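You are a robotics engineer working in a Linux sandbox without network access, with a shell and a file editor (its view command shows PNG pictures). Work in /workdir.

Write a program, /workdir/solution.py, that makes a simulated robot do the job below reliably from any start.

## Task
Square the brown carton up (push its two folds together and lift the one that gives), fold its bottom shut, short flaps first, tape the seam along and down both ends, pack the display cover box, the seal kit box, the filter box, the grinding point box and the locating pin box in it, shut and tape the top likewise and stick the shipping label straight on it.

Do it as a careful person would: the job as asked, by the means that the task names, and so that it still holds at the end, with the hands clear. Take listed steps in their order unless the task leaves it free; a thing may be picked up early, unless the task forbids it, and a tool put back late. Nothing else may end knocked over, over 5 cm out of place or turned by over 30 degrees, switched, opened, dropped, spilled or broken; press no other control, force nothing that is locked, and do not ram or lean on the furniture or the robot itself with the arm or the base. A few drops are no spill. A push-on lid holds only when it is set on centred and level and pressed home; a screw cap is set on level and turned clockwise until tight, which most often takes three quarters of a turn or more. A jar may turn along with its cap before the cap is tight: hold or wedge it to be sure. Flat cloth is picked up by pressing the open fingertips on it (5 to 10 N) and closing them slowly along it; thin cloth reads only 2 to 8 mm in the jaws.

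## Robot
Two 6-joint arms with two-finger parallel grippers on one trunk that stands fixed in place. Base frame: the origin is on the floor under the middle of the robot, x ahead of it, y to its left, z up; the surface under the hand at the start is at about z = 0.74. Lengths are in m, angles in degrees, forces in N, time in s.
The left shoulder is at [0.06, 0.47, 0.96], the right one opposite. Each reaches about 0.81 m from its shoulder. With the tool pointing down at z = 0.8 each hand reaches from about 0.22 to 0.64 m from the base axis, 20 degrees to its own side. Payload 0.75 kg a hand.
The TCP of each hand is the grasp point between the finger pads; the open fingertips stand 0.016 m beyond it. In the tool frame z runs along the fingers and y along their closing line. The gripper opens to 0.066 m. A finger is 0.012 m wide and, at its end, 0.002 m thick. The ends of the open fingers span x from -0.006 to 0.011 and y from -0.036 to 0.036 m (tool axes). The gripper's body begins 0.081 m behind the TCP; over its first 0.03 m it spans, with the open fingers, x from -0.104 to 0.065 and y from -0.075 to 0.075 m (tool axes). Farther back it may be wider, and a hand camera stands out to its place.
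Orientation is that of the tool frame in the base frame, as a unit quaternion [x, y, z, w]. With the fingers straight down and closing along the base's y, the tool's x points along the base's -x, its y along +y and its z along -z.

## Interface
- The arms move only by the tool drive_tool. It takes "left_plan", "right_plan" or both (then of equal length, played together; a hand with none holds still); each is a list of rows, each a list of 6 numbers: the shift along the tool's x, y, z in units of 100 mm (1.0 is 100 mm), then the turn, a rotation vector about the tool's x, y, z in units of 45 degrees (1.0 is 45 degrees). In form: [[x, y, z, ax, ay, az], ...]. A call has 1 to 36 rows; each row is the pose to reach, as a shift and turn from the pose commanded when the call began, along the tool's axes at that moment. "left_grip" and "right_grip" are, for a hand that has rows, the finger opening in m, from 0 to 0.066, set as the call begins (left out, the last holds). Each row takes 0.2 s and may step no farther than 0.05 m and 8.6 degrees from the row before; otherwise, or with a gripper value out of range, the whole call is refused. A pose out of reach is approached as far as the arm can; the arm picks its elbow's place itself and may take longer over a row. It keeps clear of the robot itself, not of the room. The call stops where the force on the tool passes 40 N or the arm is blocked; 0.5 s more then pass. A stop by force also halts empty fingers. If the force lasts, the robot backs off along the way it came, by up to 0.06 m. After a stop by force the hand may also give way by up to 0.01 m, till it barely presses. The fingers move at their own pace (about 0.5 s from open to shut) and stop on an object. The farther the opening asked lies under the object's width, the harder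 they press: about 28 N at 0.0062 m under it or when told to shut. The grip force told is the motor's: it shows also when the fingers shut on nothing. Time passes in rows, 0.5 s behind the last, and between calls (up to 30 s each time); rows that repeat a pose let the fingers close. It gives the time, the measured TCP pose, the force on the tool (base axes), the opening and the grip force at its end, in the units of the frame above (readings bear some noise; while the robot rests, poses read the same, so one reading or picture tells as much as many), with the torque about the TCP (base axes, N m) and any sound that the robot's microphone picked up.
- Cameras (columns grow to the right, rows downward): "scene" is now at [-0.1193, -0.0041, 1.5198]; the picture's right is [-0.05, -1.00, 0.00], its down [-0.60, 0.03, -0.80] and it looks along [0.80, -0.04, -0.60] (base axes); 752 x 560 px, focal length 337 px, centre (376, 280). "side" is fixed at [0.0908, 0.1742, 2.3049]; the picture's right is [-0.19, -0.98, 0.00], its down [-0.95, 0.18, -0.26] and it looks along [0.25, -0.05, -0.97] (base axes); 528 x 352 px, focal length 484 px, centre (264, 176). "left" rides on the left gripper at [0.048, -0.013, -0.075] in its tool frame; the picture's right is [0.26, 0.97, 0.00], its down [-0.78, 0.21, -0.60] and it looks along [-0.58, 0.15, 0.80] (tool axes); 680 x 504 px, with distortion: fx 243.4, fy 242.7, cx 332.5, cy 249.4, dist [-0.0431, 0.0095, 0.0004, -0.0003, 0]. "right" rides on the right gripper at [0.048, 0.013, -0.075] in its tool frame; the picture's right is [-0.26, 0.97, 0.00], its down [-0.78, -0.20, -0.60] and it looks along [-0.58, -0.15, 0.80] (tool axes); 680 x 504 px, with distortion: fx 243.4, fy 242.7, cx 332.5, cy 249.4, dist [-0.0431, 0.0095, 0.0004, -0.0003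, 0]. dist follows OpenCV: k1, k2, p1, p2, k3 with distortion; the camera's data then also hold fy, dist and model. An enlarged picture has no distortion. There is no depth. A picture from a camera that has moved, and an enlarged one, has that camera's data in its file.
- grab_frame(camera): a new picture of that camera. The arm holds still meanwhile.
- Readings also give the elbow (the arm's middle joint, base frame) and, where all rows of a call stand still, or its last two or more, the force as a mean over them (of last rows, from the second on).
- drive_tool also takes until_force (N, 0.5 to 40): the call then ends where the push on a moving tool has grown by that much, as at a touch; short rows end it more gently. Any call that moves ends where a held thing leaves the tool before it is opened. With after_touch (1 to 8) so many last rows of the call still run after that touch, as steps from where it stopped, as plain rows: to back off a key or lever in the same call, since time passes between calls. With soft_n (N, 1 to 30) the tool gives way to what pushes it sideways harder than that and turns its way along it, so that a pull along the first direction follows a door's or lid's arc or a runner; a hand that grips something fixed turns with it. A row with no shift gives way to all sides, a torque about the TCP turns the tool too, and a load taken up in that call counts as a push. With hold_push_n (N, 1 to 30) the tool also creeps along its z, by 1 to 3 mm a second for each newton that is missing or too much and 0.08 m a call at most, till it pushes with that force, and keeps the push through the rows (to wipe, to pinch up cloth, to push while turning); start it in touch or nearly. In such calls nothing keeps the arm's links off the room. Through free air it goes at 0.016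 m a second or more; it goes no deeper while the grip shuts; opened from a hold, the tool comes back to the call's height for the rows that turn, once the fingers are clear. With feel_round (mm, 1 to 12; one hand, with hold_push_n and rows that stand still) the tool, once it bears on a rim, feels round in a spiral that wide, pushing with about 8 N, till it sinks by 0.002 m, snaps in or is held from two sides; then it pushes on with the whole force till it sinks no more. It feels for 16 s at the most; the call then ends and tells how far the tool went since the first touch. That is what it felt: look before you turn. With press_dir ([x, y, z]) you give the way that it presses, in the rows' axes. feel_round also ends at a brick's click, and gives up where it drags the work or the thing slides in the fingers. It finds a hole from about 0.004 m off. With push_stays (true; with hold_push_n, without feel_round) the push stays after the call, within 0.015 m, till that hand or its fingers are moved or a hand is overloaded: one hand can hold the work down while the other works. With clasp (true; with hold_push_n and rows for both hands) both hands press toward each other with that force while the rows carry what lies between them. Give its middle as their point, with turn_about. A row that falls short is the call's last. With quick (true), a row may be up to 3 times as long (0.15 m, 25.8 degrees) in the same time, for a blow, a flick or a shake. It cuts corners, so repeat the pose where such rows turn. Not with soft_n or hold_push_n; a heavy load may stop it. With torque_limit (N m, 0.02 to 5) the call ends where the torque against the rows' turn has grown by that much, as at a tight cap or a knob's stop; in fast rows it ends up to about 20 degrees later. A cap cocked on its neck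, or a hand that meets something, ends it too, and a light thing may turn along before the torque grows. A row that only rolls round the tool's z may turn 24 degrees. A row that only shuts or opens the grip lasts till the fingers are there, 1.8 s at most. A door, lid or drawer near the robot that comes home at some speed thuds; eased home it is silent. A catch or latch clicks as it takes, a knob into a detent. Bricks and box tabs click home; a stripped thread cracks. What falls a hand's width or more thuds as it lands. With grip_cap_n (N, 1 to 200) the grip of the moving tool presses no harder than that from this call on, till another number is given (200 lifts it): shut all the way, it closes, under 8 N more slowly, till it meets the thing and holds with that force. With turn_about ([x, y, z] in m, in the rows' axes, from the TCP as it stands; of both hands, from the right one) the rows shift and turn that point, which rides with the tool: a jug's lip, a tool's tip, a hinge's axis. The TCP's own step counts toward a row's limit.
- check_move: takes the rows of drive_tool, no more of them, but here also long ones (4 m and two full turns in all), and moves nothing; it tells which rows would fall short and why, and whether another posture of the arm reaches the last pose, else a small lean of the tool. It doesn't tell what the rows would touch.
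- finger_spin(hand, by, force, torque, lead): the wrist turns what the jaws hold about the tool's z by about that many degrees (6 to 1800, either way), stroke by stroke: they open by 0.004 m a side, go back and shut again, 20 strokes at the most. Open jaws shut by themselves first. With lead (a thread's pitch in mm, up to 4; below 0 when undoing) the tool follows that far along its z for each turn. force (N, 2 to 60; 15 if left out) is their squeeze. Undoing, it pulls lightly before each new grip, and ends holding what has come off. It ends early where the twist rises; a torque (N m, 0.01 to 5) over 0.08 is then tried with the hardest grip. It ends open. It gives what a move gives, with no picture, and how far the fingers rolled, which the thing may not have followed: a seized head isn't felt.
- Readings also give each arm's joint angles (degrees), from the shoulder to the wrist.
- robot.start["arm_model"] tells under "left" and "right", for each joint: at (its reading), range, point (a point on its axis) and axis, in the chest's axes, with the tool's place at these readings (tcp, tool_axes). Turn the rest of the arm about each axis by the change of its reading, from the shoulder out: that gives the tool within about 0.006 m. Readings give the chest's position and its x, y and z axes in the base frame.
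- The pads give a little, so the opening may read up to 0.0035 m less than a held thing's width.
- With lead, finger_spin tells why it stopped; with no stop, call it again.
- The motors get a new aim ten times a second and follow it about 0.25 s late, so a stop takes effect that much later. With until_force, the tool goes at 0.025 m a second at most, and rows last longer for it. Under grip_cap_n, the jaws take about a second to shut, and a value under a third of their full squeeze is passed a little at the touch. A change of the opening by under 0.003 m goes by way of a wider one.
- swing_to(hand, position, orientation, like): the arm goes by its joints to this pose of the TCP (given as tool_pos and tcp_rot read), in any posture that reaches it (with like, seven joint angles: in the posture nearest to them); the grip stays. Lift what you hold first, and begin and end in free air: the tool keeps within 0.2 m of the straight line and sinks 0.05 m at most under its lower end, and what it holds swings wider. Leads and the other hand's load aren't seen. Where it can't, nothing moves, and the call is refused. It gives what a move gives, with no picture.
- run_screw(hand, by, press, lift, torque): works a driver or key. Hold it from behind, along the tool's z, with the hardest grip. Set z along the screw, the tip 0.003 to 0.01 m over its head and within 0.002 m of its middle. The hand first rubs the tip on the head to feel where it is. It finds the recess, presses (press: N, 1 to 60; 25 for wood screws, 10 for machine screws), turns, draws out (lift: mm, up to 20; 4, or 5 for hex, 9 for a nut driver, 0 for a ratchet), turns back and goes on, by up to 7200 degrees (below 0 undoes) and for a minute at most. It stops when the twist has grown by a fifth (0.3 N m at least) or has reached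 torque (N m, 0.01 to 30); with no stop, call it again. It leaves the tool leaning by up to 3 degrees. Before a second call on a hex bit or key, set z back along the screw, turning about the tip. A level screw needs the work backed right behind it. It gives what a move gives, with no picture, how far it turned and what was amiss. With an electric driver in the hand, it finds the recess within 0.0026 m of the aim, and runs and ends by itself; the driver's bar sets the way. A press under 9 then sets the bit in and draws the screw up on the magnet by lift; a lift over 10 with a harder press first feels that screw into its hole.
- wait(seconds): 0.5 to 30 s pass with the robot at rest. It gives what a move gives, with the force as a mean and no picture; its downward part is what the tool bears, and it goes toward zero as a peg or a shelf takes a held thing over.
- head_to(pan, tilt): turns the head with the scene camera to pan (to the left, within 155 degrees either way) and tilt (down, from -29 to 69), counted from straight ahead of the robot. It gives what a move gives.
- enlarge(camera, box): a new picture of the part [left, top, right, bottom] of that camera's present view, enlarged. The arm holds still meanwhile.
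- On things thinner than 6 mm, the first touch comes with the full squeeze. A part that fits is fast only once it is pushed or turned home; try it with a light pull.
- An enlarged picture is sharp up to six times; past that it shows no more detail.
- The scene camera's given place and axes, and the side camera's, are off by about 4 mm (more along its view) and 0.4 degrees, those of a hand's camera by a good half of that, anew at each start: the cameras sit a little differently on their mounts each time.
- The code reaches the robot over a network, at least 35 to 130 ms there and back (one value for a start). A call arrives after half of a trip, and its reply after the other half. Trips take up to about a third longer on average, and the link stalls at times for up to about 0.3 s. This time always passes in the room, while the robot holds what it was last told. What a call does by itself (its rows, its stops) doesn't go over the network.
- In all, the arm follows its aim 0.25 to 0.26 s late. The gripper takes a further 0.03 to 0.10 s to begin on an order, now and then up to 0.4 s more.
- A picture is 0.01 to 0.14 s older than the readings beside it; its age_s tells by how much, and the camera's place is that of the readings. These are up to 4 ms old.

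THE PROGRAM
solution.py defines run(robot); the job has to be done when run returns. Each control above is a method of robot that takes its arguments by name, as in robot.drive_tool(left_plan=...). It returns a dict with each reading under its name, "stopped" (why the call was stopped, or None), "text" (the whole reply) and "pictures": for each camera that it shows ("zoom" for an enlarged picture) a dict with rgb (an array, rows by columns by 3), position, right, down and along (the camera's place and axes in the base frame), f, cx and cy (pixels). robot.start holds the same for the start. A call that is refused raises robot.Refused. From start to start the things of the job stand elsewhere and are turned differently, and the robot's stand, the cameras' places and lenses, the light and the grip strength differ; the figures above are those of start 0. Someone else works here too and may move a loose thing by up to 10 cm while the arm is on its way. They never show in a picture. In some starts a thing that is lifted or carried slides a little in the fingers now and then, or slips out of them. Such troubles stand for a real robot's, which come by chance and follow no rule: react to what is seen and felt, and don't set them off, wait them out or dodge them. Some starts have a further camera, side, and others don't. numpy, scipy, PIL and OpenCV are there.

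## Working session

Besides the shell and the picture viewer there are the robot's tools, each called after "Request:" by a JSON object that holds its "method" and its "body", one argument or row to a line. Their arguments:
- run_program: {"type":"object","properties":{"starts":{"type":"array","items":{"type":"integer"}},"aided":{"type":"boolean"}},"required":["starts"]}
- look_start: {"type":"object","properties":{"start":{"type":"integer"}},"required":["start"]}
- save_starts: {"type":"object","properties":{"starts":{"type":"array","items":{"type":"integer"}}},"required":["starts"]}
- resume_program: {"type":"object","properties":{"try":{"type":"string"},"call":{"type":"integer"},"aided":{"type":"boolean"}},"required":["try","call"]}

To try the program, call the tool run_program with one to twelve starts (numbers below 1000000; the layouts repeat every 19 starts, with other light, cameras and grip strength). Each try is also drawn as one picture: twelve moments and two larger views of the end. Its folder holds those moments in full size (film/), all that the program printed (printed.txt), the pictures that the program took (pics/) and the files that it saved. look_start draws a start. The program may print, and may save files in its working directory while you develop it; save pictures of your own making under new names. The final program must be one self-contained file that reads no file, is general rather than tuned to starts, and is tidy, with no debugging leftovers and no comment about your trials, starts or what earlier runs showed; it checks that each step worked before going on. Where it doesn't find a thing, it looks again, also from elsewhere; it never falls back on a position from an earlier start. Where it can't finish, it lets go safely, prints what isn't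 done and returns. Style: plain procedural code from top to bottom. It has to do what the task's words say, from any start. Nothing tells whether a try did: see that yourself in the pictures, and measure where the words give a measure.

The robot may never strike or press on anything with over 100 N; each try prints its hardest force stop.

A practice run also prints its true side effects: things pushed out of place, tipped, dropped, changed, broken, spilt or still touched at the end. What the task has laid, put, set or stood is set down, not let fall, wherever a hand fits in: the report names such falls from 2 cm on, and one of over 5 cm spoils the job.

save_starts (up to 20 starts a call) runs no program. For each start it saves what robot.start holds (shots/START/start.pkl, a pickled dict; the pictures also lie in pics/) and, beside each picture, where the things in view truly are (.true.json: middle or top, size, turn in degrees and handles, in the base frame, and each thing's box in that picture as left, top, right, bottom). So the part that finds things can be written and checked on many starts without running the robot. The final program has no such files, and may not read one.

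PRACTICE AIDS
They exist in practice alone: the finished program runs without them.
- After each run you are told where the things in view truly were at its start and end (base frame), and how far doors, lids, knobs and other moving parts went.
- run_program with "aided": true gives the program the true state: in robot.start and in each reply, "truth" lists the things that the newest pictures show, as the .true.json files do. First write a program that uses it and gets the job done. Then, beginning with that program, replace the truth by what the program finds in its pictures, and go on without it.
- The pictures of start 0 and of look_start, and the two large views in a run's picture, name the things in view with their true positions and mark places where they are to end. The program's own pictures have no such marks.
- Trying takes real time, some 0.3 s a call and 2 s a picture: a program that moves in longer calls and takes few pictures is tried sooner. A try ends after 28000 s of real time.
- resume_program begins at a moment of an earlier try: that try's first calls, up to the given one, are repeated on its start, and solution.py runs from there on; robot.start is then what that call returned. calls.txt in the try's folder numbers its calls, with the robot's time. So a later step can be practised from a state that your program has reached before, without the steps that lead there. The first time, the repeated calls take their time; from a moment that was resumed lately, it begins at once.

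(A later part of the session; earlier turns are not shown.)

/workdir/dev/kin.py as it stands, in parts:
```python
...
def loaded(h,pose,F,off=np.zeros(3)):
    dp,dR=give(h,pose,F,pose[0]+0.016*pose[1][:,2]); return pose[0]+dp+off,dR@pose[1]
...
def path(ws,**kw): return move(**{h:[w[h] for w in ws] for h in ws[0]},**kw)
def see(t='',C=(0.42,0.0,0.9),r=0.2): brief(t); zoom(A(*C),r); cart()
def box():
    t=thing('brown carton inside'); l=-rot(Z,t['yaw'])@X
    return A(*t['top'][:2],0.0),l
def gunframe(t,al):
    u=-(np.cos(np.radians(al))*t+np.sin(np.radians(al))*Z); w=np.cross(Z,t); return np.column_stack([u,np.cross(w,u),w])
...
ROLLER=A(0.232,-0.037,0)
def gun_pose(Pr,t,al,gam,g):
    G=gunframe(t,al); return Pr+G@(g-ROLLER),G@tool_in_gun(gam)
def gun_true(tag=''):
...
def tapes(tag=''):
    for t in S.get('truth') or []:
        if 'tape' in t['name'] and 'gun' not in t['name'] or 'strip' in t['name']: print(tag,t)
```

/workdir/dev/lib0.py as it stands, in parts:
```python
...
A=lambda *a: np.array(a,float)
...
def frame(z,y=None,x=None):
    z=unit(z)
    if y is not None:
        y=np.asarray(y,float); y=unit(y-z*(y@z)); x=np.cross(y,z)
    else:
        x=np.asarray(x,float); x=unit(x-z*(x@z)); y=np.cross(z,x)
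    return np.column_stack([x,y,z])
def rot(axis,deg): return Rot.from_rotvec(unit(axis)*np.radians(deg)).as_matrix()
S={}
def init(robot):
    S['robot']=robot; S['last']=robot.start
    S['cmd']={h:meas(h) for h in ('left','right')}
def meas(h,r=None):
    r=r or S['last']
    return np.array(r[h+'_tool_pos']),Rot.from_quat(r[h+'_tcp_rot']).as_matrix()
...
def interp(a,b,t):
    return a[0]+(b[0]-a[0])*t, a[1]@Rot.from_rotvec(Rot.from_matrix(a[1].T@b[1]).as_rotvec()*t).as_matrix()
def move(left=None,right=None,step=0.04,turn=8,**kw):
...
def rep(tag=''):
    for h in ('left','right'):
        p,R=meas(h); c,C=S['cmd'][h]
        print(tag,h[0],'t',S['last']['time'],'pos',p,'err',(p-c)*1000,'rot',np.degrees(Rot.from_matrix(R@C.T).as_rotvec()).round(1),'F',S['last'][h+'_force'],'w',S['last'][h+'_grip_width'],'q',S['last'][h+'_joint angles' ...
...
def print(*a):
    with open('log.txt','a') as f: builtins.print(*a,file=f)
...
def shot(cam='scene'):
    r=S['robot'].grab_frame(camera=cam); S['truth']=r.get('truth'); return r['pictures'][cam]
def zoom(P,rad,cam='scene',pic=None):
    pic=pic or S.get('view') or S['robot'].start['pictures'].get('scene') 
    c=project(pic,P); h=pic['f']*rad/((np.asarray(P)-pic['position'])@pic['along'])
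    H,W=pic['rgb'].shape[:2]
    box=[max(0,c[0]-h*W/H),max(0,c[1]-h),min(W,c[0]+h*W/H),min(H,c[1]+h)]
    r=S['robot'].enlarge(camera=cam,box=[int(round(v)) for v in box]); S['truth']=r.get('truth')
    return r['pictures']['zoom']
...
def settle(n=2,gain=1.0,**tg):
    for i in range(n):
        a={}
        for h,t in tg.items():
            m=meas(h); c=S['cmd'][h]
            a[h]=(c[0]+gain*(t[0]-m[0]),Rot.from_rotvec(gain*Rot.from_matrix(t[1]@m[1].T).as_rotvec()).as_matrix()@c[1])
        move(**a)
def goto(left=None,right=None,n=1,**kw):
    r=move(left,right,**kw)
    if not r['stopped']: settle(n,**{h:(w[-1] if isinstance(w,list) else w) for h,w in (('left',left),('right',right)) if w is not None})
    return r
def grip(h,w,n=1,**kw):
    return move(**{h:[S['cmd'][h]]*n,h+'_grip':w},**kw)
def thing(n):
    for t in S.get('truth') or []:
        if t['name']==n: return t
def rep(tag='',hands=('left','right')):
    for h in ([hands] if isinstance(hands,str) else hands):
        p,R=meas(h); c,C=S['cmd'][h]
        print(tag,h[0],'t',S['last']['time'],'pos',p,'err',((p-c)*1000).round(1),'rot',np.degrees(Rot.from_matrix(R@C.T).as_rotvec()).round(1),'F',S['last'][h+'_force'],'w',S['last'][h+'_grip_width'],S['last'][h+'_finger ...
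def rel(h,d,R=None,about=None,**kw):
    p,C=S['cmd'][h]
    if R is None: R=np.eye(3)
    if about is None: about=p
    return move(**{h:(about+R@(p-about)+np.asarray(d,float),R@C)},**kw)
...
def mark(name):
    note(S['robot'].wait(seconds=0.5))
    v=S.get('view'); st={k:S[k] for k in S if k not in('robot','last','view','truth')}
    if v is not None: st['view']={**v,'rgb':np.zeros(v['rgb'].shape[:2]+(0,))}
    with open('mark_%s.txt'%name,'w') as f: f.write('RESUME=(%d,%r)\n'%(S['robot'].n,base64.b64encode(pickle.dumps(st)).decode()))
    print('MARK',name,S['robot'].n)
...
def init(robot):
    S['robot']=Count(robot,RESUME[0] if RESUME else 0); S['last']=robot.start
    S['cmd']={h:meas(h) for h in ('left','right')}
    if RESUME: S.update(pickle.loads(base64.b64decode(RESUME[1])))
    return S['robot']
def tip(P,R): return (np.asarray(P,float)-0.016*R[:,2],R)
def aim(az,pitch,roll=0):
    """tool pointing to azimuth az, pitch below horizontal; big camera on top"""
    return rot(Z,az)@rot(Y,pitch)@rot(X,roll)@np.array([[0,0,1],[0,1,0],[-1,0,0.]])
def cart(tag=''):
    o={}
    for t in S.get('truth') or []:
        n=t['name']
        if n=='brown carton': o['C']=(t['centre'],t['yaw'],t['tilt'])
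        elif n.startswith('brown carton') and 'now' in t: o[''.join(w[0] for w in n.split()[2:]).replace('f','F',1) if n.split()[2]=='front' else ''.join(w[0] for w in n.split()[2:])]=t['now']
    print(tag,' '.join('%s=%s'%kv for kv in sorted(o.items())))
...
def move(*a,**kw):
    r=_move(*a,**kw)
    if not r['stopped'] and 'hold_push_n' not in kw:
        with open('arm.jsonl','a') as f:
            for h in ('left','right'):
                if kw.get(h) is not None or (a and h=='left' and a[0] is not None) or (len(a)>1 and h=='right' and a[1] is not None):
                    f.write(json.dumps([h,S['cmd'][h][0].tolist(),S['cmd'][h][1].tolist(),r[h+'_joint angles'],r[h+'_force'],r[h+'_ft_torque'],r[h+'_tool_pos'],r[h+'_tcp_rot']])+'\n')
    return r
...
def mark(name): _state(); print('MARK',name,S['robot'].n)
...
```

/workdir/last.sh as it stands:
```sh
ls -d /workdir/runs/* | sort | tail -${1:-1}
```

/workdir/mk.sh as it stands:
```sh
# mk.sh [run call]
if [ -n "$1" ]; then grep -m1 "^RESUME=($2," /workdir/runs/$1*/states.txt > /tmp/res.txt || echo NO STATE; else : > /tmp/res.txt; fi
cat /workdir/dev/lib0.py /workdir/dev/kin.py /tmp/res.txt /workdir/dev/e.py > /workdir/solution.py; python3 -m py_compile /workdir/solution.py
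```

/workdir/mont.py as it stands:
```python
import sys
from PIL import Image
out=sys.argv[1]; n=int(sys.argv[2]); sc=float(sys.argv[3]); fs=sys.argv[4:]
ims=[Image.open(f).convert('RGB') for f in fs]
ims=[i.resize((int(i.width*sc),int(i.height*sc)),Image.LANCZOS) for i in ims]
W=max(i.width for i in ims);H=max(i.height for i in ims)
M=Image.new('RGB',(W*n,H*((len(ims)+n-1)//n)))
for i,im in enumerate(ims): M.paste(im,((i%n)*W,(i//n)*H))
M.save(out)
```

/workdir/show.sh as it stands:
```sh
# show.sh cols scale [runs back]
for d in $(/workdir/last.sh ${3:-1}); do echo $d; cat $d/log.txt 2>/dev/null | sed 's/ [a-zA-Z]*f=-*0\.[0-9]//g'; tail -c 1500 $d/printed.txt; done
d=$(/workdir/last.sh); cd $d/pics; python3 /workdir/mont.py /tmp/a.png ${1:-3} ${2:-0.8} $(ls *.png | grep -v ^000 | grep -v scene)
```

View /tmp/a.png

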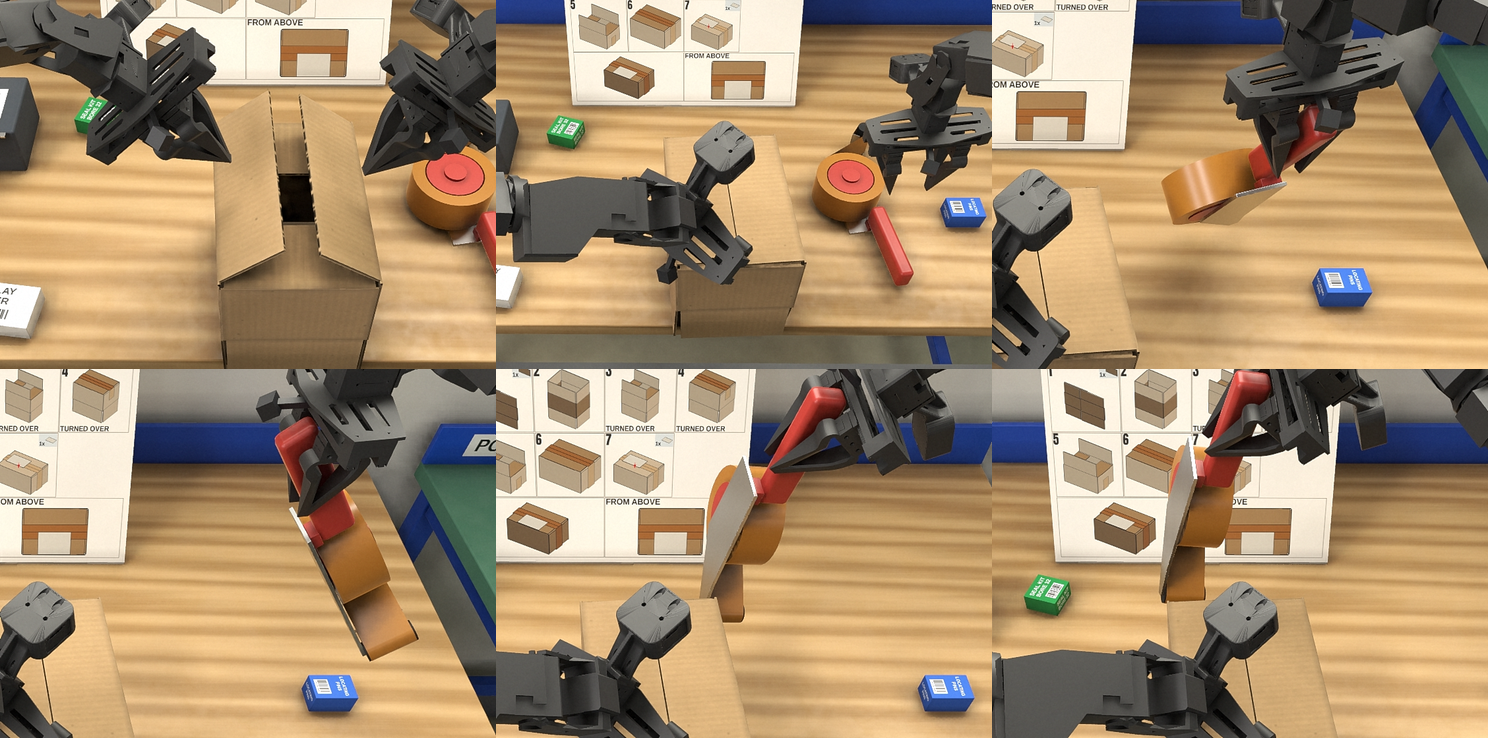

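```bash
cd /workdir && cat >> dev/kin.py <<'E'
def flap_pose(h,Cc,out,half,a,r=0.05,tilt=45,gap=0.0,up=0.006,along=0.0):
    """closed tip on the outside of a flap; out = outward normal of its wall"""
    s=1 if h=='left' else -1; e=np.cross(s*out,Z); c,sn=np.cos(np.radians(a)),np.sin(np.radians(a))
    R=rot(e,-s*tilt)@frame(-Z,y=s*out)
    return tip(Cc+out*half+r*(c*Z-sn*out)+(c*out+sn*Z)*(0.0055+gap)+up*Z+(0.008+along)*e,R)
E
cat > dev/e.py <<'E'
def run(robot):
    robot=init(robot)
    C,l=A(0.409,0.007,0),A(0.0698,0.9976,0); w=np.cross(l,Z)
    move(left=(A(0.35,0.25,1.05),D))
    R=rot(w,15)@frame(-Z,y=w); G=C-w*0.073+0.98*Z
    move(right=(G+0.07*Z,R),right_grip=0.04); goto(right=(G,R)); grip('right',0)
    yaw=np.degrees(np.arctan2(l[1],l[0])); turn=165-yaw; T=A(0.40,-0.05,0)
    p0,R0=S['cmd']['right']; p0=p0-0.012*Z
    move(right=[(C+(T-C)*k+rot(Z,turn*k)@(p0-C),rot(Z,turn*k)@R0) for k in np.linspace(0,1,13)[1:]])
    grip('right',0.04); rel('right',[0,-0.0,0.07]); see('off'); mark('yawed')
    C,t=box(); w=np.cross(Z,-t); Cc=C+0.917*Z
    Q=lambda a,**k:{'left':flap_pose('left',Cc,w,0.075,a,**k),'right':flap_pose('right',Cc,-w,0.075,a,**k)}
    g=Q(0,gap=0.04)
    path([{h:(g[h][0]+0.09*Z,g[h][1]) for h in H},g],left_grip=0,right_grip=0)
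    path([Q(a,up=np.interp(a,[0,90],[0.006,0.0])) for a in range(0,91,15)],step=0.015); see(90)
    C,t=box(); w=np.cross(Z,-t); C=C+0.921*Z
    RL=aim(np.degrees(np.arctan2(-t[1],-t[0]))-40,50); PL=C+0.075*t
    rel('left',0.05*Z+0.02*w)
    goto(left=tip(PL+0.05*Z+0.02*w,RL),left_grip=0.066)
    off=S['cmd']['left'][0]-tip(PL+0.05*Z+0.02*w,RL)[0]
    move(left=loaded('left',tip(PL,RL),-12*Z,off),step=0.015); see('press',(0.42,-0.08,0.9),0.25)
    rel('right',0.1*Z-0.1*Y); mark('pressed')
    u=rot(Z,10)@X; v=np.cross(Z,u); Hh=A(0.4,-0.309,0.769)
    R=frame(-Z,y=v); P=Hh+u*0.045+A(0,0,-0.005)
    goto(right=(P+Z*0.07,R),right_grip=0.05); goto(right=(P,R),n=2)
    grip('right',0); rep('grip','right'); S['holding']=True
    p=S['cmd']['right'][0]; N=p+u*0.197
    move(right=[(N+rot(v,a)@(p-N)*(1+a/1500),R) for a in range(0,36,5)],step=0.02); rep('up','right')
    rel('right',[-0.03,0,0.1],step=0.02); zoom(A(0.5,-0.28,0.92),0.2); gun_true('lifted'); mark('lifted')
    p=S['cmd']['right'][0]
    move(right=(p+0.06*Z,rot(Z,-100)@D),step=0.02)
    C,t=box() if thing('brown carton inside') else (C*[1,1,0],t); print(C,t)
    T=gun_pose(C-0.16*t+0.88*Z,t,90,50,A(0.035,0,-0.008))
    move(right=(T[0]-0.15*Y,T[1]),step=0.02)
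    goto(right=T,step=0.02); rep('pre','right'); zoom(A(0.5,-0.05,0.98),0.2); gun_true('pre'); cart(); print(box()); mark('pre')
E
./mk.sh 028 72
```

```text
(no output)
```

Request:
{"method": "resume_program", "body": {
  "try": "028_start2",
  "call": 72,
  "aided": true
}}

```text
start 2: the program ran to its end; ended at 135 s after 32 calls; force stops 0; side effects: pk carton back bottom is still touched; pk carton front bottom is still touched; pk gun is still touched; picture: runs/030_start2/film.png
truly, at the start (base frame, m): brown carton middle [0.465, 0.125, 0.742], turned -90.0 degrees; display cover box middle [0.344, 0.31, 0.752], turned -98.0 degrees; brown carton inside top [0.42, 0.125, 0.818], turned -90.0 degrees; seal kit box middle [0.67, 0.221, 0.752], turned -18.0 degrees; filter box middle [0.489, 0.428, 0.758], turned -147.0 degrees; grinding point box middle [0.357, 0.568, 0.751], turned 152.0 degrees; locating pin box middle [0.484, -0.443, 0.754], turned -180.0 degrees; shipping label middle [0.6, 0.37, 0.815], turned -90.0 degrees; brown carton back bottom flap middle [0.376, -0.025, 0.751], turned to 0.0 degrees (shut 90.0, open 0.0); brown carton back wall middle [0.465, -0.025, 0.751], turned to 178.0 degrees (shut 90.0, open 0.0); brown carton front bottom flap middle [0.376, 0.125, 0.742], turned to 0.0 degrees (shut 90.0, open 0.0); brown carton left bottom flap middle [0.38, 0.16, 0.748], turned to 0.0 degrees (shut 90.0, open 0.0); brown carton left wall middle [0.465, 0.16, 0.748], turned to 2.0 degrees (shut 90.0, open 0.0); brown carton back top flap middle [0.554, -0.025, 0.751], turned to 0.0 degrees (shut 90.0, open 0.0); label feeder middle [0.626, 0.37, 0.777], turned -90.0 degrees; brown carton front top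 flap middle [0.554, 0.125, 0.742], turned to 0.0 degrees (shut 90.0, open 0.0)
truly, at the end (base frame, m): brown carton middle [0.38, -0.113, 0.866], turned -15.0 degrees; display cover box middle [0.344, 0.31, 0.752], turned -98.0 degrees; brown carton inside top [0.4, -0.038, 0.911], turned -15.0 degrees; seal kit box middle [0.67, 0.221, 0.752], turned -18.0 degrees; filter box middle [0.489, 0.428, 0.758], turned -147.0 degrees; grinding point box middle [0.357, 0.568, 0.751], turned 152.0 degrees; locating pin box middle [0.484, -0.443, 0.754], turned -180.0 degrees; shipping label middle [0.6, 0.37, 0.815], turned -90.0 degrees; brown carton left bottom flap middle [0.327, -0.018, 0.913], turned to 90.1 degrees (shut 90.0, open 0.0); brown carton left wall middle [0.29, -0.009, 0.866], turned to 91.4 degrees (shut 90.0, open 0.0); red tape gun middle [0.612, -0.094, 1.0], turned -73.0 degrees; brown carton back bottom flap middle [0.406, 0.0, 0.918], turned to 88.4 degrees (shut 90.0, open 0.0); brown carton front bottom flap middle [0.39, -0.076, 0.917], turned to 90.3 degrees (shut 90.0, open 0.0); brown carton back wall middle [0.415, 0.037, 0.866], turned to 88.6 degrees (shut 90.0, open 0.0); brown carton right bottom flap middle [0.469, -0.057, 0.913], turned to 90.4 degrees (shut 90.0, open 0.0); brown carton left top flap middle [0.29, -0.009, 0.781], turned to -0.0 degrees (shut 90.0, open 0.0)
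truly, parts that move: brown carton back bottom flap turns from 90 (shut) to 0 (open) degrees: 0 at the start, -1 to 88.4 on the way, 88.4 at the end; brown carton back wall turns from 90 (shut) to 0 (open) degrees: 178 at the start, 88.5 to 178 on the way, 88.6 at the end; brown carton front bottom flap turns from 90 (shut) to 0 (open) degrees: 0 at the start, -1.9 to 90.3 on the way, 90.3 at the end; brown carton left bottom flap turns from 90 (shut) to 0 (open) degrees: 0 at the start, 0 to 140 on the way, 90.1 at the end; brown carton left wall turns from 90 (shut) to 0 (open) degrees: 2 at the start, 2 to 91.5 on the way, 91.4 at the end; brown carton back top flap turns from 90 (shut) to 0 (open) degrees: 0 at the start, -0.5 to 0 on the way, -0.5 at the end; brown carton front top flap turns from 90 (shut) to 0 (open) degrees: 0 at the start, -0.5 to 1.5 on the way, -0.4 at the end; brown carton right wall turns from 90 (shut) to 0 (open) degrees: 88.5 at the start, 87.4 to 91.5 on the way, 91.4 at the end
```

```bash
cd /workdir && ./show.sh 3 0.66
```

```text
/workdir/runs/030_start2
off l [0.3494 0.2483 1.0246] F[ 3. -3.  1.] r [ 0.3733 -0.1201  1.0347] F[-7. -6. -3.]
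 C=([0.373, -0.121, 0.866], -11.0, 90) bw=92.5 lbf=84.7 lw=87.5 rbf=90.5 rw=87.5
MARK yawed 81
90 l [ 0.4113 -0.0118  0.9212] F[-1.  4.  6.] r [ 0.3995 -0.0786  0.9257] F[ 1. -5.  8.]
 C=([0.382, -0.112, 0.866], -15.0, 90) Fbf=89.1 bbf=83.9 bw=90.8 lbf=89.7 lw=89.2 rbf=90.4 rw=89.2
press l [ 0.329  -0.0111  0.9227] F[-2.  7. 13.] r [ 0.3989 -0.0766  0.9244] F[ 1. -4.  8.]
 C=([0.381, -0.11, 0.866], -15.0, 90) Fbf=90.3 bbf=87.7 bw=88.6 lbf=90.1 lw=91.4 rbf=90.4 rw=91.4
MARK pressed 90
grip r t 122.2 pos [ 0.4427 -0.3023  0.7614] err [-5.8 -4.9 -9.5] rot [-0.6  1.2 -0.4] F [-0.3, -0.1, 0.2] w 0.0228 32.4 q [ 24.  33. 104.   0.  44.  14.]
up r t 124.3 pos [ 0.4694 -0.2936  0.8633] err [-10.5  -1.8 -23.2] rot [-1.3  3.  -0. ] F [0.2, 0.8, -7.7] w 0.0216 29.0 q [23. 27. 90.  0. 66. 13.]
lifted roller [ 0.604 -0.297  0.844] u [ 0.75  0.17 -0.64] yaw 13.0 tilt 39 gam 53.7 g [ 0.038 -0.001 -0.007] pry 3.0 w 0.0216
MARK lifted 99
[ 0.4   -0.038  0.   ] [-0.9659  0.2588  0.    ]
pre r t 134.7 pos [ 0.5967 -0.0808  1.0594] err [  4.7  -0.2 -41.6] rot [-2.4  3.7 -0.2] F [9.8, 5.0, -1.8] w 0.0216 28.0 q [ 26.  49.  26.  37.  73. 131.]
pre roller [ 0.567 -0.099  0.858] u [ 0.05 -0.14 -0.99] yaw -73.0 tilt 83 gam 55.9 g [ 0.032  0.004 -0.002] pry 5.7 w 0.0216
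 C=([0.38, -0.113, 0.866], -15.0, 90) Fbf=90.3 bbf=88.4 bw=88.6 lbf=90.1 lw=91.4 rbf=90.4
(array([ 0.4  , -0.038,  0.   ]), array([-0.9659,  0.2588,  0.    ]))
MARK pre 104
```

View /tmp/a.png

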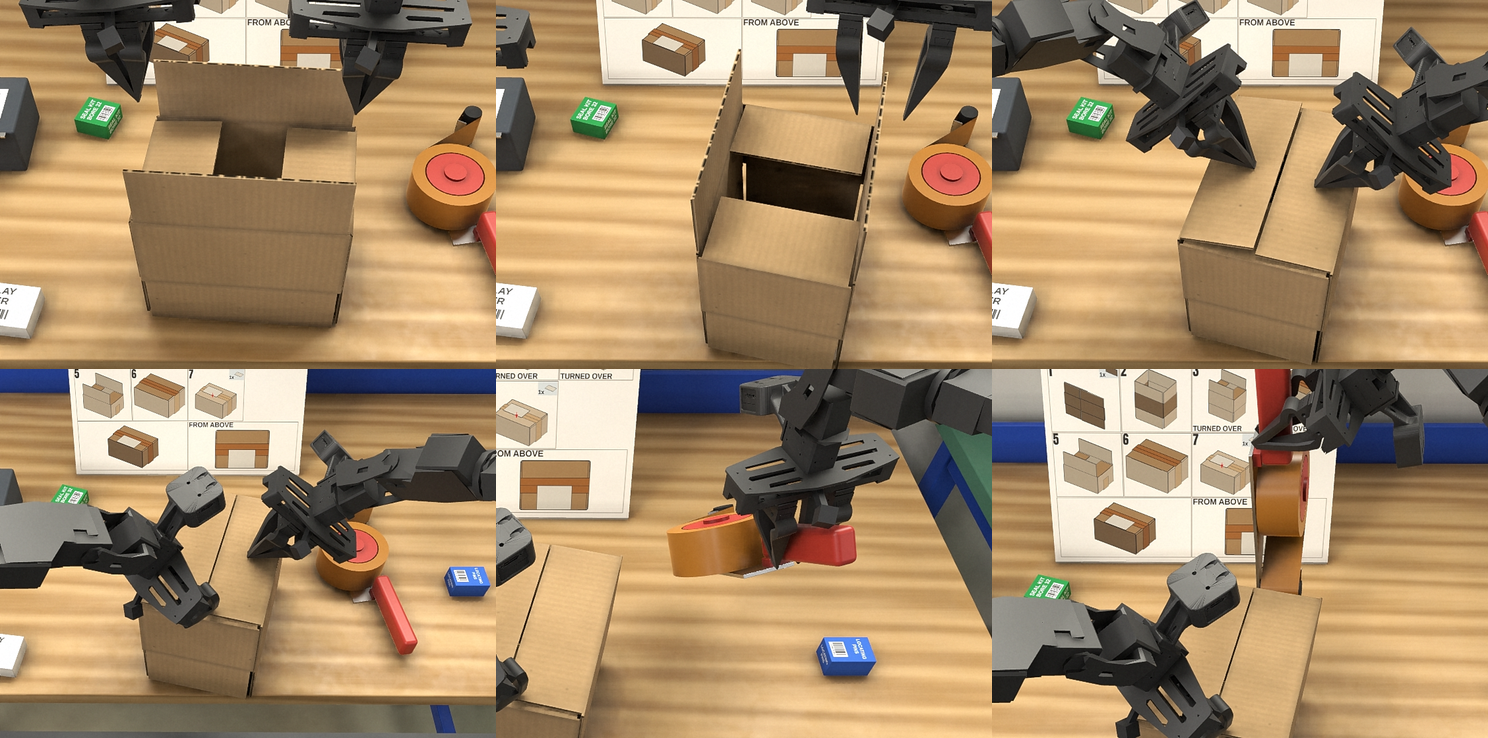

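```bash
cd /workdir && cat >> dev/kin.py <<'E'
def gun_cal():
    h,G=gun_true('cal'); p,R=meas('right')
    S['gun']=(R.T@(h+G@ROLLER-p),R.T@G)
def gun_tool(Pr,t,al):
    r,G=S['gun']; R=gunframe(t,al)@G.T; return Pr-R@r,R
def gun_off(T):
    c=S['cmd']['right']; m=meas('right'); S['goff']=(c[0]-m[0],c[1]@m[1].T)
def gun_cmd(Pr,t,al):
    p,R=gun_tool(Pr,t,al); return p+S['goff'][0],S['goff'][1]@R
E
cat > dev/e.py <<'E'
def run(robot):
    robot=init(robot)
    C,t=A(0.4,-0.038,0.919),A(-0.9659,0.2588,0); w=np.cross(Z,t)
    def look(tag,P=None,r=0.17):
        zoom(A(0.47,-0.06,0.98) if P is None else P,r); o=gun_true(tag); tapes()
        if o: d=o[0]+o[1]@ROLLER-C; print('   s %.3f lat %.3f z %.3f'%(d@t,d@w,d[2]),'al %.0f'%np.degrees(np.arctan2(-o[1][2,0],-o[1][:,0]@t)),'F',S['last']['right_force'],S['last'].get('sound'))
    look('0'); gun_cal()
    at=lambda s,z:C+s*t+z*Z
    T=gun_tool(at(-0.145,-0.055),t,90); c=S['cmd']['right']; m=meas('right'); S['goff']=(c[0]-m[0],c[1]@m[1].T)
    move(right=gun_cmd(at(-0.145,-0.055),t,90)); settle(1,right=T); gun_off(T); look('pre'); gun_cal()
    move(right=gun_cmd(at(-0.108,-0.055),t,90),step=0.01); look('touch'); cart(); mark('touch')
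    move(right=gun_cmd(at(-0.108,-0.01),t,90),step=0.01); look('up')
    move(right=[gun_cmd(at(-0.105,0.005),t,85),gun_cmd(at(-0.095,0.008),t,80),gun_cmd(at(-0.07,0.0),t,70)],step=0.01); look('over'); cart(); mark('over')
    move(right=gun_cmd(at(-0.02,0.0),t,70),step=0.01); look('mid'); cart(); mark('mid')
    print([x['name'] for x in S['truth']]); print(S['last']['text'])
E
./mk.sh 030 104
```

```text
(no output)
```

Request:
{"method": "resume_program", "body": {
  "try": "030_start2",
  "call": 104,
  "aided": true
}}

```text
start 2: the program ran to its end; ended at 144 s after 12 calls; force stops 0; side effects: pk carton back bottom is still touched; pk carton front bottom is still touched; pk gun is still touched; picture: runs/031_start2/film.png
truly, at the start (base frame, m): brown carton middle [0.465, 0.125, 0.742], turned -90.0 degrees; display cover box middle [0.344, 0.31, 0.752], turned -98.0 degrees; brown carton inside top [0.42, 0.125, 0.818], turned -90.0 degrees; seal kit box middle [0.67, 0.221, 0.752], turned -18.0 degrees; filter box middle [0.489, 0.428, 0.758], turned -147.0 degrees; grinding point box middle [0.357, 0.568, 0.751], turned 152.0 degrees; locating pin box middle [0.484, -0.443, 0.754], turned -180.0 degrees; shipping label middle [0.6, 0.37, 0.815], turned -90.0 degrees; brown carton back bottom flap middle [0.376, -0.025, 0.751], turned to 0.0 degrees (shut 90.0, open 0.0); brown carton back wall middle [0.465, -0.025, 0.751], turned to 178.0 degrees (shut 90.0, open 0.0); brown carton front bottom flap middle [0.376, 0.125, 0.742], turned to 0.0 degrees (shut 90.0, open 0.0); brown carton left bottom flap middle [0.38, 0.16, 0.748], turned to 0.0 degrees (shut 90.0, open 0.0); brown carton left wall middle [0.465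, 0.16, 0.748], turned to 2.0 degrees (shut 90.0, open 0.0); brown carton back top flap middle [0.554, -0.025, 0.751], turned to 0.0 degrees (shut 90.0, open 0.0); label feeder middle [0.626, 0.37, 0.777], turned -90.0 degrees; brown carton front top flap middle [0.554, 0.125, 0.742], turned to 0.0 degrees (shut 90.0, open 0.0)
truly, at the end (base frame, m): brown carton middle [0.38, -0.113, 0.866], turned -15.0 degrees; display cover box middle [0.344, 0.31, 0.752], turned -98.0 degrees; brown carton inside top [0.4, -0.039, 0.911], turned -15.0 degrees; seal kit box middle [0.67, 0.221, 0.752], turned -18.0 degrees; filter box middle [0.489, 0.428, 0.758], turned -147.0 degrees; grinding point box middle [0.357, 0.568, 0.751], turned 152.0 degrees; locating pin box middle [0.484, -0.443, 0.754], turned -180.0 degrees; shipping label middle [0.6, 0.37, 0.815], turned -90.0 degrees; brown carton left bottom flap middle [0.327, -0.018, 0.913], turned to 90.1 degrees (shut 90.0, open 0.0); brown carton left wall middle [0.29, -0.01, 0.866], turned to 91.4 degrees (shut 90.0, open 0.0); red tape gun middle [0.423, -0.042, 1.087], turned -14.0 degrees; brown carton back bottom flap middle [0.406, 0.0, 0.918], turned to 88.5 degrees (shut 90.0, open 0.0); brown carton front bottom flap middle [0.39, -0.076, 0.917], turned to 90.3 degrees (shut 90.0, open 0.0); brown carton back wall middle [0.415, 0.037, 0.866], turned to 88.6 degrees (shut 90.0, open 0.0); brown carton right bottom flap middle [0.469, -0.058, 0.913], turned to 90.4 degrees (shut 90.0, open 0.0); brown carton left top flap middle [0.29, -0.01, 0.781], turned to -0.0 degrees (shut 90.0, open 0.0)
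truly, parts that move: brown carton back bottom flap turns from 90 (shut) to 0 (open) degrees: 0 at the start, -1 to 88.5 on the way, 88.5 at the end; brown carton back wall turns from 90 (shut) to 0 (open) degrees: 178 at the start, 88.5 to 178 on the way, 88.6 at the end; brown carton front bottom flap turns from 90 (shut) to 0 (open) degrees: 0 at the start, -1.9 to 90.3 on the way, 90.3 at the end; brown carton left bottom flap turns from 90 (shut) to 0 (open) degrees: 0 at the start, 0 to 90.1 on the way, 90.1 at the end; brown carton left wall turns from 90 (shut) to 0 (open) degrees: 2 at the start, 2 to 91.5 on the way, 91.4 at the end; brown carton back top flap turns from 90 (shut) to 0 (open) degrees: 0 at the start, -0.5 to 0 on the way, -0.5 at the end; brown carton front top flap turns from 90 (shut) to 0 (open) degrees: 0 at the start, -0.5 to 1.5 on the way, -0.4 at the end; brown carton right bottom flap turns from 90 (shut) to 0 (open) degrees: 90.6 at the start, 90.4 to 90.6 on the way, 90.4 at the end
```

```bash
cd /workdir && ./show.sh 3 0.66
```

```text
/workdir/runs/031_start2
0 roller [ 0.567 -0.099  0.858] u [ 0.05 -0.13 -0.99] yaw -73.0 tilt 83 gam 55.8 g [ 0.032  0.004 -0.002] pry 5.7 w 0.0216
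   s -0.177 lat 0.016 z -0.061 al 85 F [9.8, 5.0, -1.8] None
cal roller [ 0.567 -0.099  0.858] u [ 0.05 -0.13 -0.99] yaw -73.0 tilt 83 gam 55.8 g [ 0.032  0.004 -0.002] pry 5.7 w 0.0216
pre roller [ 0.539 -0.072  0.863] u [ 0.01  0.01 -1.  ] yaw -165.0 tilt 90 gam 55.3 g [ 0.031  0.005 -0.002] pry 5.8 w 0.0216
   s -0.143 lat -0.003 z -0.056 al 90 F [14.2, 6.2, -2.5] None
cal roller [ 0.539 -0.072  0.863] u [ 0.01  0.01 -1.  ] yaw -165.0 tilt 90 gam 55.3 g [ 0.031  0.005 -0.002] pry 5.8 w 0.0216
touch roller [ 0.514 -0.073  0.868] u [ 0.01  0.01 -1.  ] yaw -61.0 tilt 89 gam 55.3 g [ 0.031  0.006 -0.003] pry 5.3 w 0.0216
   s -0.119 lat 0.004 z -0.051 al 90 F [13.8, 5.5, -2.4] None
 C=([0.38, -0.113, 0.866], -15.0, 90) Fbf=90.3 bbf=88.4 bw=88.6 lbf=90.1 lw=91.4 rbf=90.4
MARK touch 110
up roller [ 0.513 -0.071  0.924] u [ 0.03  0.01 -1.  ] yaw -6.0 tilt 90 gam 55.6 g [ 0.031  0.005 -0.002] pry 6.2 w 0.0216
   s -0.118 lat 0.003 z 0.005 al 89 F [-9.2, -5.0, -7.8] None
over roller [ 0.471 -0.052  0.935] u [ 0.35 -0.07 -0.94] yaw -14.0 tilt 89 gam 54.4 g [ 0.037  0.005 -0.003] pry 6.3 w 0.0216
   s -0.072 lat -0.005 z 0.016 al 69 F [8.8, 6.3, -1.1] None
 C=([0.38, -0.113, 0.866], -15.0, 90) Fbf=90.3 bbf=88.5 bw=88.6 lbf=90.1 lw=91.4 rbf=90.4
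MARK over 114
mid roller [ 0.424 -0.039  0.939] u [ 0.36 -0.07 -0.93] yaw -14.0 tilt 89 gam 54.2 g [ 0.038  0.005 -0.003] pry 6.6 w 0.0216
   s -0.024 lat -0.006 z 0.020 al 69 F [6.8, 7.0, -2.4] None
 C=([0.38, -0.113, 0.866], -15.0, 90) Fbf=90.3 bbf=88.5 bw=88.6 lbf=90.1 lw=91.4 rbf=90.4
MARK mid 116
['brown carton', 'display cover box', 'brown carton inside', 'seal kit box', 'filter box', 'grinding point box', 'locating pin box', 'shipping label', 'brown carton left bottom flap', 'brown carton left wall', 'red tape gun', 'brown carton back bottom flap', 'brown carton front bottom flap', 'brown carton back wall', 'brown carton right bottom flap', 'brown carton left top flap']
time: 144.4
left_tool_pos: [0.3221, -0.0059, 0.9352]
left_tcp_rot: [0.438, 0.838, -0.146, 0.29]
left_force: [0.6, 2.6, 12.1]
left_ft_torque: [0.03, -0.05, -0.08]
left_grip_width: 0.0655
left_finger_force: 0.1
left_joint angles: [63.1, 18.7, 0.0, 97.4, -12.0, 26.8, 16.8]
left_elbow: [0.1288, 0.3339, 1.225]
right_tool_pos: [0.3928, -0.0322, 1.1345]
right_tcp_rot: [0.661, 0.581, 0.436, -0.189]
right_force: [6.8, 7.0, -2.4]
right_ft_torque: [0.0, 0.29, 0.09]
right_grip_width: 0.0216
right_finger_force: 28.8
right_joint angles: [47.6, 5.6, 0.0, 86.1, 25.2, 35.5, 131.4]
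right_elbow: [0.1199, -0.405, 1.253]
right joints allow a turn about the tool's z of: [40.0, -300.0]
chest position: [-0.0001, -0.0, 0.9603]
chest axes: [[1.0, 0.0, 0.0001], [0.0, 1.0, 0.0], [-0.0001, 0.0, 1.0]]
head pan, tilt: [0.0, 55.0]
```

View /tmp/a.png

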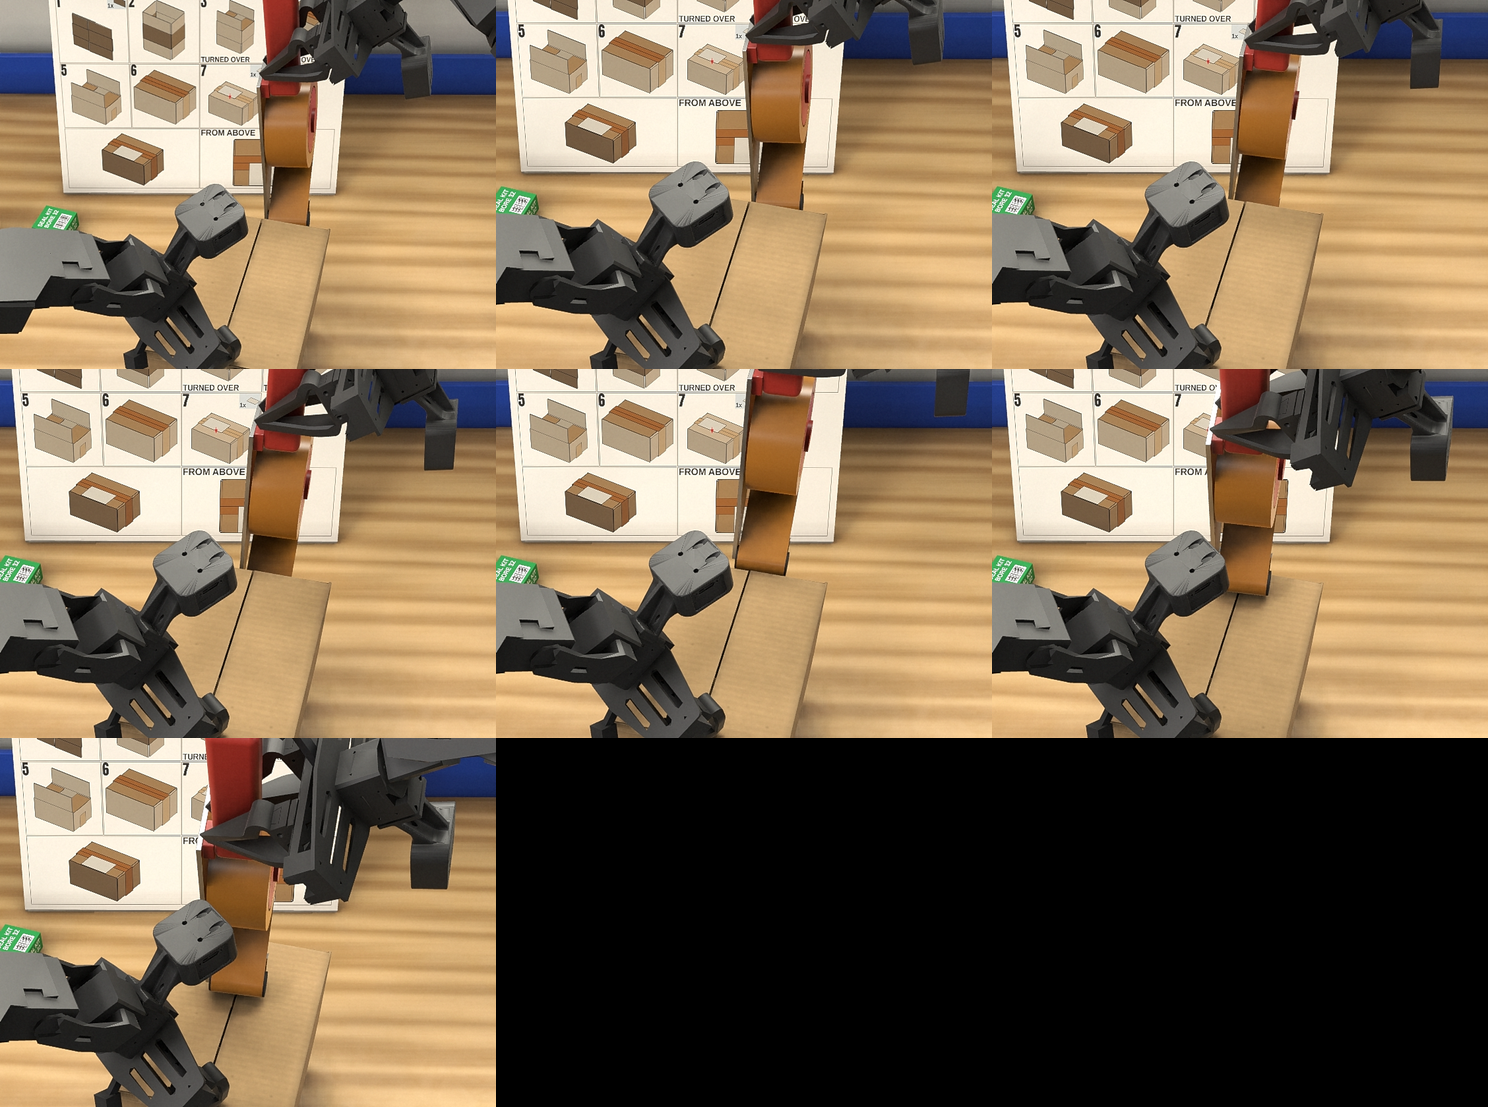

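```bash
cd /workdir && cat > dev/e.py <<'E'
def run(robot):
    robot=init(robot)
    C,t=A(0.4,-0.038,0.919),A(-0.9659,0.2588,0); w=np.cross(Z,t)
    def look(tag,P=None,r=0.17):
        zoom(A(0.47,-0.06,0.98) if P is None else P,r); o=gun_true(tag); tapes()
        if o: d=o[0]+o[1]@ROLLER-C; print('   s %.3f lat %.3f z %.3f'%(d@t,d@w,d[2]),'al %.0f'%np.degrees(np.arctan2(-o[1][2,0],-o[1][:,0]@t)),'F',S['last']['right_force'],S['last'].get('sound'))
    rel('right',-0.06*t,step=0.01)
    rel('right',-0.02*Z,step=0.005); look('dn'); shot('left')
    rel('right',-0.012*Z,step=0.005); look('dn')
    rel('right',0.06*t,step=0.01); look('go'); shot('left'); print(S['last']['text'][-300:])
    rel('right',0.06*Z,step=0.01); look('up'); shot('left')
E
./mk.sh 031 116
```

```text
(no output)
```

Request:
{"method": "resume_program", "body": {
  "try": "031_start2",
  "call": 116,
  "aided": true
}}

```text
start 2: the program ran to its end; ended at 153 s after 12 calls; force stops 0; side effects: pk carton front bottom is still touched; pk gun is still touched; picture: runs/032_start2/film.png
truly, at the start (base frame, m): brown carton middle [0.465, 0.125, 0.742], turned -90.0 degrees; display cover box middle [0.344, 0.31, 0.752], turned -98.0 degrees; brown carton inside top [0.42, 0.125, 0.818], turned -90.0 degrees; seal kit box middle [0.67, 0.221, 0.752], turned -18.0 degrees; filter box middle [0.489, 0.428, 0.758], turned -147.0 degrees; grinding point box middle [0.357, 0.568, 0.751], turned 152.0 degrees; locating pin box middle [0.484, -0.443, 0.754], turned -180.0 degrees; shipping label middle [0.6, 0.37, 0.815], turned -90.0 degrees; brown carton back bottom flap middle [0.376, -0.025, 0.751], turned to 0.0 degrees (shut 90.0, open 0.0); brown carton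 back wall middle [0.465, -0.025, 0.751], turned to 178.0 degrees (shut 90.0, open 0.0); brown carton front bottom flap middle [0.376, 0.125, 0.742], turned to 0.0 degrees (shut 90.0, open 0.0); brown carton left bottom flap middle [0.38, 0.16, 0.748], turned to 0.0 degrees (shut 90.0, open 0.0); brown carton left wall middle [0.465, 0.16, 0.748], turned to 2.0 degrees (shut 90.0, open 0.0); brown carton back top flap middle [0.554, -0.025, 0.751], turned to 0.0 degrees (shut 90.0, open 0.0); label feeder middle [0.626, 0.37, 0.777], turned -90.0 degrees; brown carton front top flap middle [0.554, 0.125, 0.742], turned to 0.0 degrees (shut 90.0, open 0.0)
truly, at the end (base frame, m): brown carton middle [0.38, -0.113, 0.866], turned -15.0 degrees; display cover box middle [0.344, 0.31, 0.752], turned -98.0 degrees; brown carton inside top [0.399, -0.039, 0.911], turned -15.0 degrees; seal kit box middle [0.67, 0.221, 0.752], turned -18.0 degrees; filter box middle [0.489, 0.428, 0.758], turned -147.0 degrees; grinding point box middle [0.357, 0.568, 0.751], turned 152.0 degrees; locating pin box middle [0.484, -0.443, 0.754], turned -180.0 degrees; shipping label middle [0.6, 0.37, 0.815], turned -90.0 degrees; brown carton left bottom flap middle [0.327, -0.019, 0.913], turned to 90.2 degrees (shut 90.0, open 0.0); brown carton left wall middle [0.289, -0.01, 0.866], turned to 91.4 degrees (shut 90.0, open 0.0); red tape gun middle [0.42, -0.048, 1.122], turned -16.0 degrees; brown carton back bottom flap middle [0.405, 0.0, 0.917], turned to 90.3 degrees (shut 90.0, open 0.0); brown carton front bottom flap middle [0.39, -0.076, 0.917], turned to 90.3 degrees (shut 90.0, open 0.0); brown carton back wall middle [0.415, 0.037, 0.866], turned to 88.6 degrees (shut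 90.0, open 0.0); brown carton right bottom flap middle [0.469, -0.058, 0.913], turned to 90.4 degrees (shut 90.0, open 0.0); brown carton left top flap middle [0.289, -0.01, 0.781], turned to -0.0 degrees (shut 90.0, open 0.0)
truly, parts that move: brown carton back bottom flap turns from 90 (shut) to 0 (open) degrees: 0 at the start, 0 to 90.3 on the way, 90.3 at the end; brown carton back wall turns from 90 (shut) to 0 (open) degrees: 178 at the start, 88.6 to 178 on the way, 88.6 at the end; brown carton front bottom flap turns from 90 (shut) to 0 (open) degrees: 0 at the start, 0 to 90.3 on the way, 90.3 at the end; brown carton left bottom flap turns from 90 (shut) to 0 (open) degrees: 0 at the start, 0 to 90.2 on the way, 90.2 at the end; brown carton left wall turns from 90 (shut) to 0 (open) degrees: 2 at the start, 2 to 91.4 on the way, 91.4 at the end; brown carton back top flap turns from 90 (shut) to 0 (open) degrees: 0 at the start, 0 to 0 on the way, 0 at the end; brown carton front top flap turns from 90 (shut) to 0 (open) degrees: 0 at the start, 0 to 0 on the way, 0 at the end; brown carton right bottom flap turns from 90 (shut) to 0 (open) degrees: 90.4 at the start, 90.4 to 90.4 on the way, 90.4 at the end
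```

```bash
cd /workdir && ./show.sh 4 0.6
```

```text
/workdir/runs/032_start2
dn roller [ 0.478 -0.05   0.933] u [ 0.37 -0.05 -0.93] yaw -10.0 tilt 90 gam 54.3 g [ 0.038  0.006 -0.002] pry 6.0 w 0.0216
   s -0.078 lat -0.008 z 0.014 al 68 F [1.6, 1.4, 1.4] None
dn roller [ 0.482 -0.049  0.932] u [ 0.38 -0.05 -0.92] yaw -10.0 tilt 90 gam 55.3 g [ 0.037  0.007 -0.002] pry 6.1 w 0.0216
   s -0.082 lat -0.011 z 0.013 al 67 F [3.4, 3.5, 7.3] None
go roller [ 0.435 -0.04   0.932] u [ 0.41 -0.06 -0.91] yaw -11.0 tilt 90 gam 55.0 g [ 0.039  0.006 -0.003] pry 6.7 w 0.0216
   s -0.035 lat -0.007 z 0.013 al 66 F [5.1, 3.4, 5.1] None
 [47.2, 4.1, 0.0, 91.5, 29.6, 29.0, 125.0]
right_elbow: [0.115, -0.4111, 1.255]
right joints allow a turn about the tool's z of: [50.0, -300.0]
chest position: [-0.0002, -0.0, 0.9603]
chest axes: [[1.0, 0.0, 0.0001], [0.0, 1.0, -0.0001], [-0.0001, 0.0001, 1.0]]
head pan, tilt: [0.0, 55.0]
heard: rip
up roller [ 0.421 -0.047  0.974] u [ 0.36 -0.09 -0.93] yaw -15.0 tilt 88 gam 55.9 g [ 0.038  0.005 -0.003] pry 6.4 w 0.0216
   s -0.023 lat 0.003 z 0.055 al 68 F [-4.1, -5.1, -8.7] None
```

View /tmp/a.png

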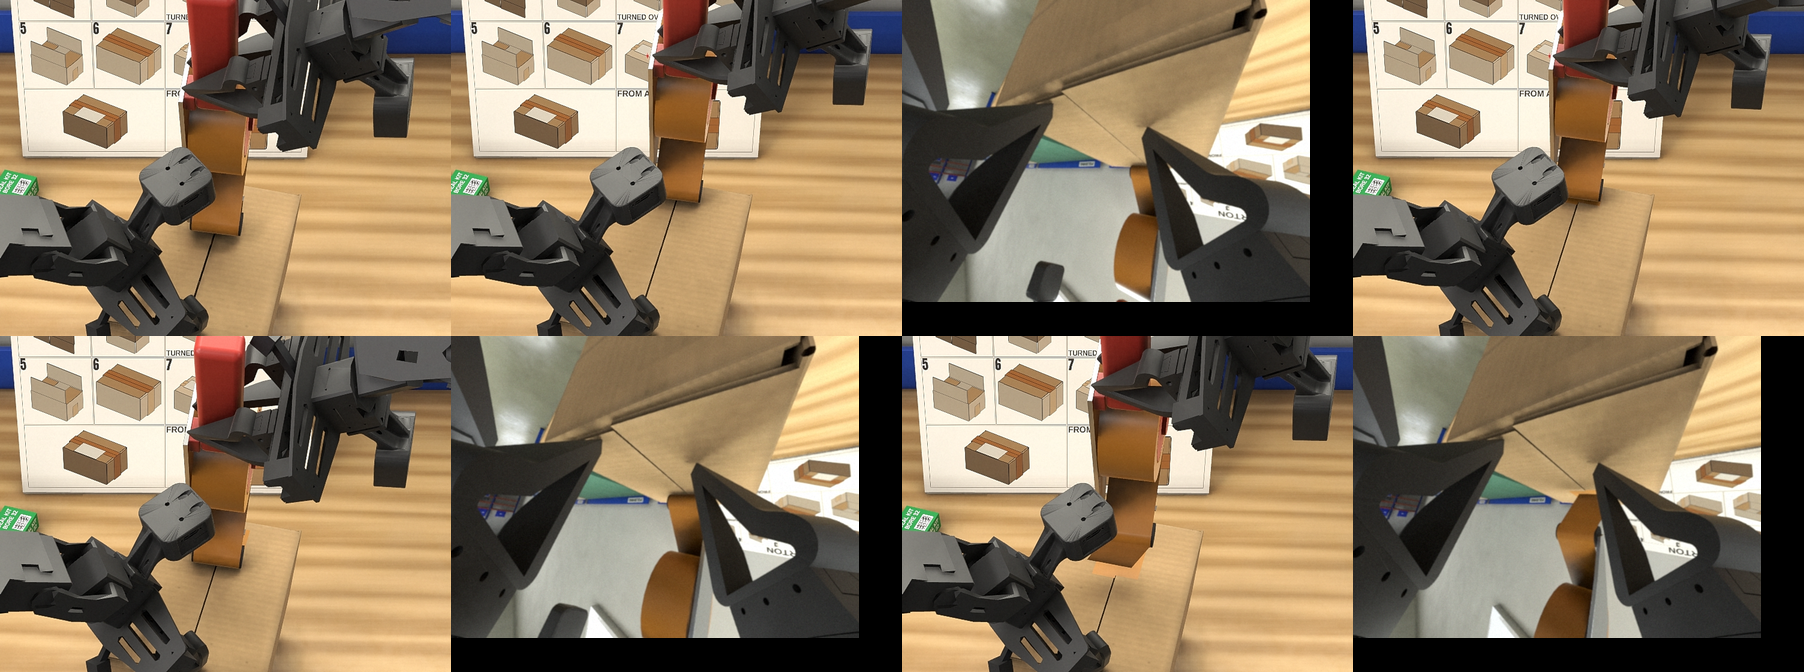

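```bash
cd /workdir/runs/032_start2; ls pics; cat calls.txt | tail -14 | cut -c1-200; python3 - <<'E'
import cv2,glob
fs=sorted(glob.glob('pics/*zoom.png'))
a=cv2.imread(fs[-1])[150:500,250:550]; b=cv2.imread(fs[-2])[150:500,250:550]
cv2.imwrite('/tmp/a.png',cv2.resize(cv2.hconcat([b,a]),None,fx=2.2,fy=2.2,interpolation=cv2.INTER_CUBIC))
E
```

```text
146_zoom.json
146_zoom.png
149_zoom.json
149_zoom.png
150_left.json
150_left.png
152_zoom.json
152_zoom.png
155_zoom.json
155_zoom.png
156_left.json
156_left.png
158_zoom.json
158_zoom.png
159_left.json
159_left.png
115 144.4 s drive_tool
116 144.4 s enlarge
117 146.2 s drive_tool
118 147.7 s drive_tool
119 147.8 s enlarge
120 147.9 s grab_frame
121 149.0 s drive_tool
122 149.1 s enlarge
123 150.8 s drive_tool
124 150.9 s enlarge
125 150.9 s grab_frame
126 152.9 s drive_tool
127 152.9 s enlarge
128 153.0 s grab_frame
```

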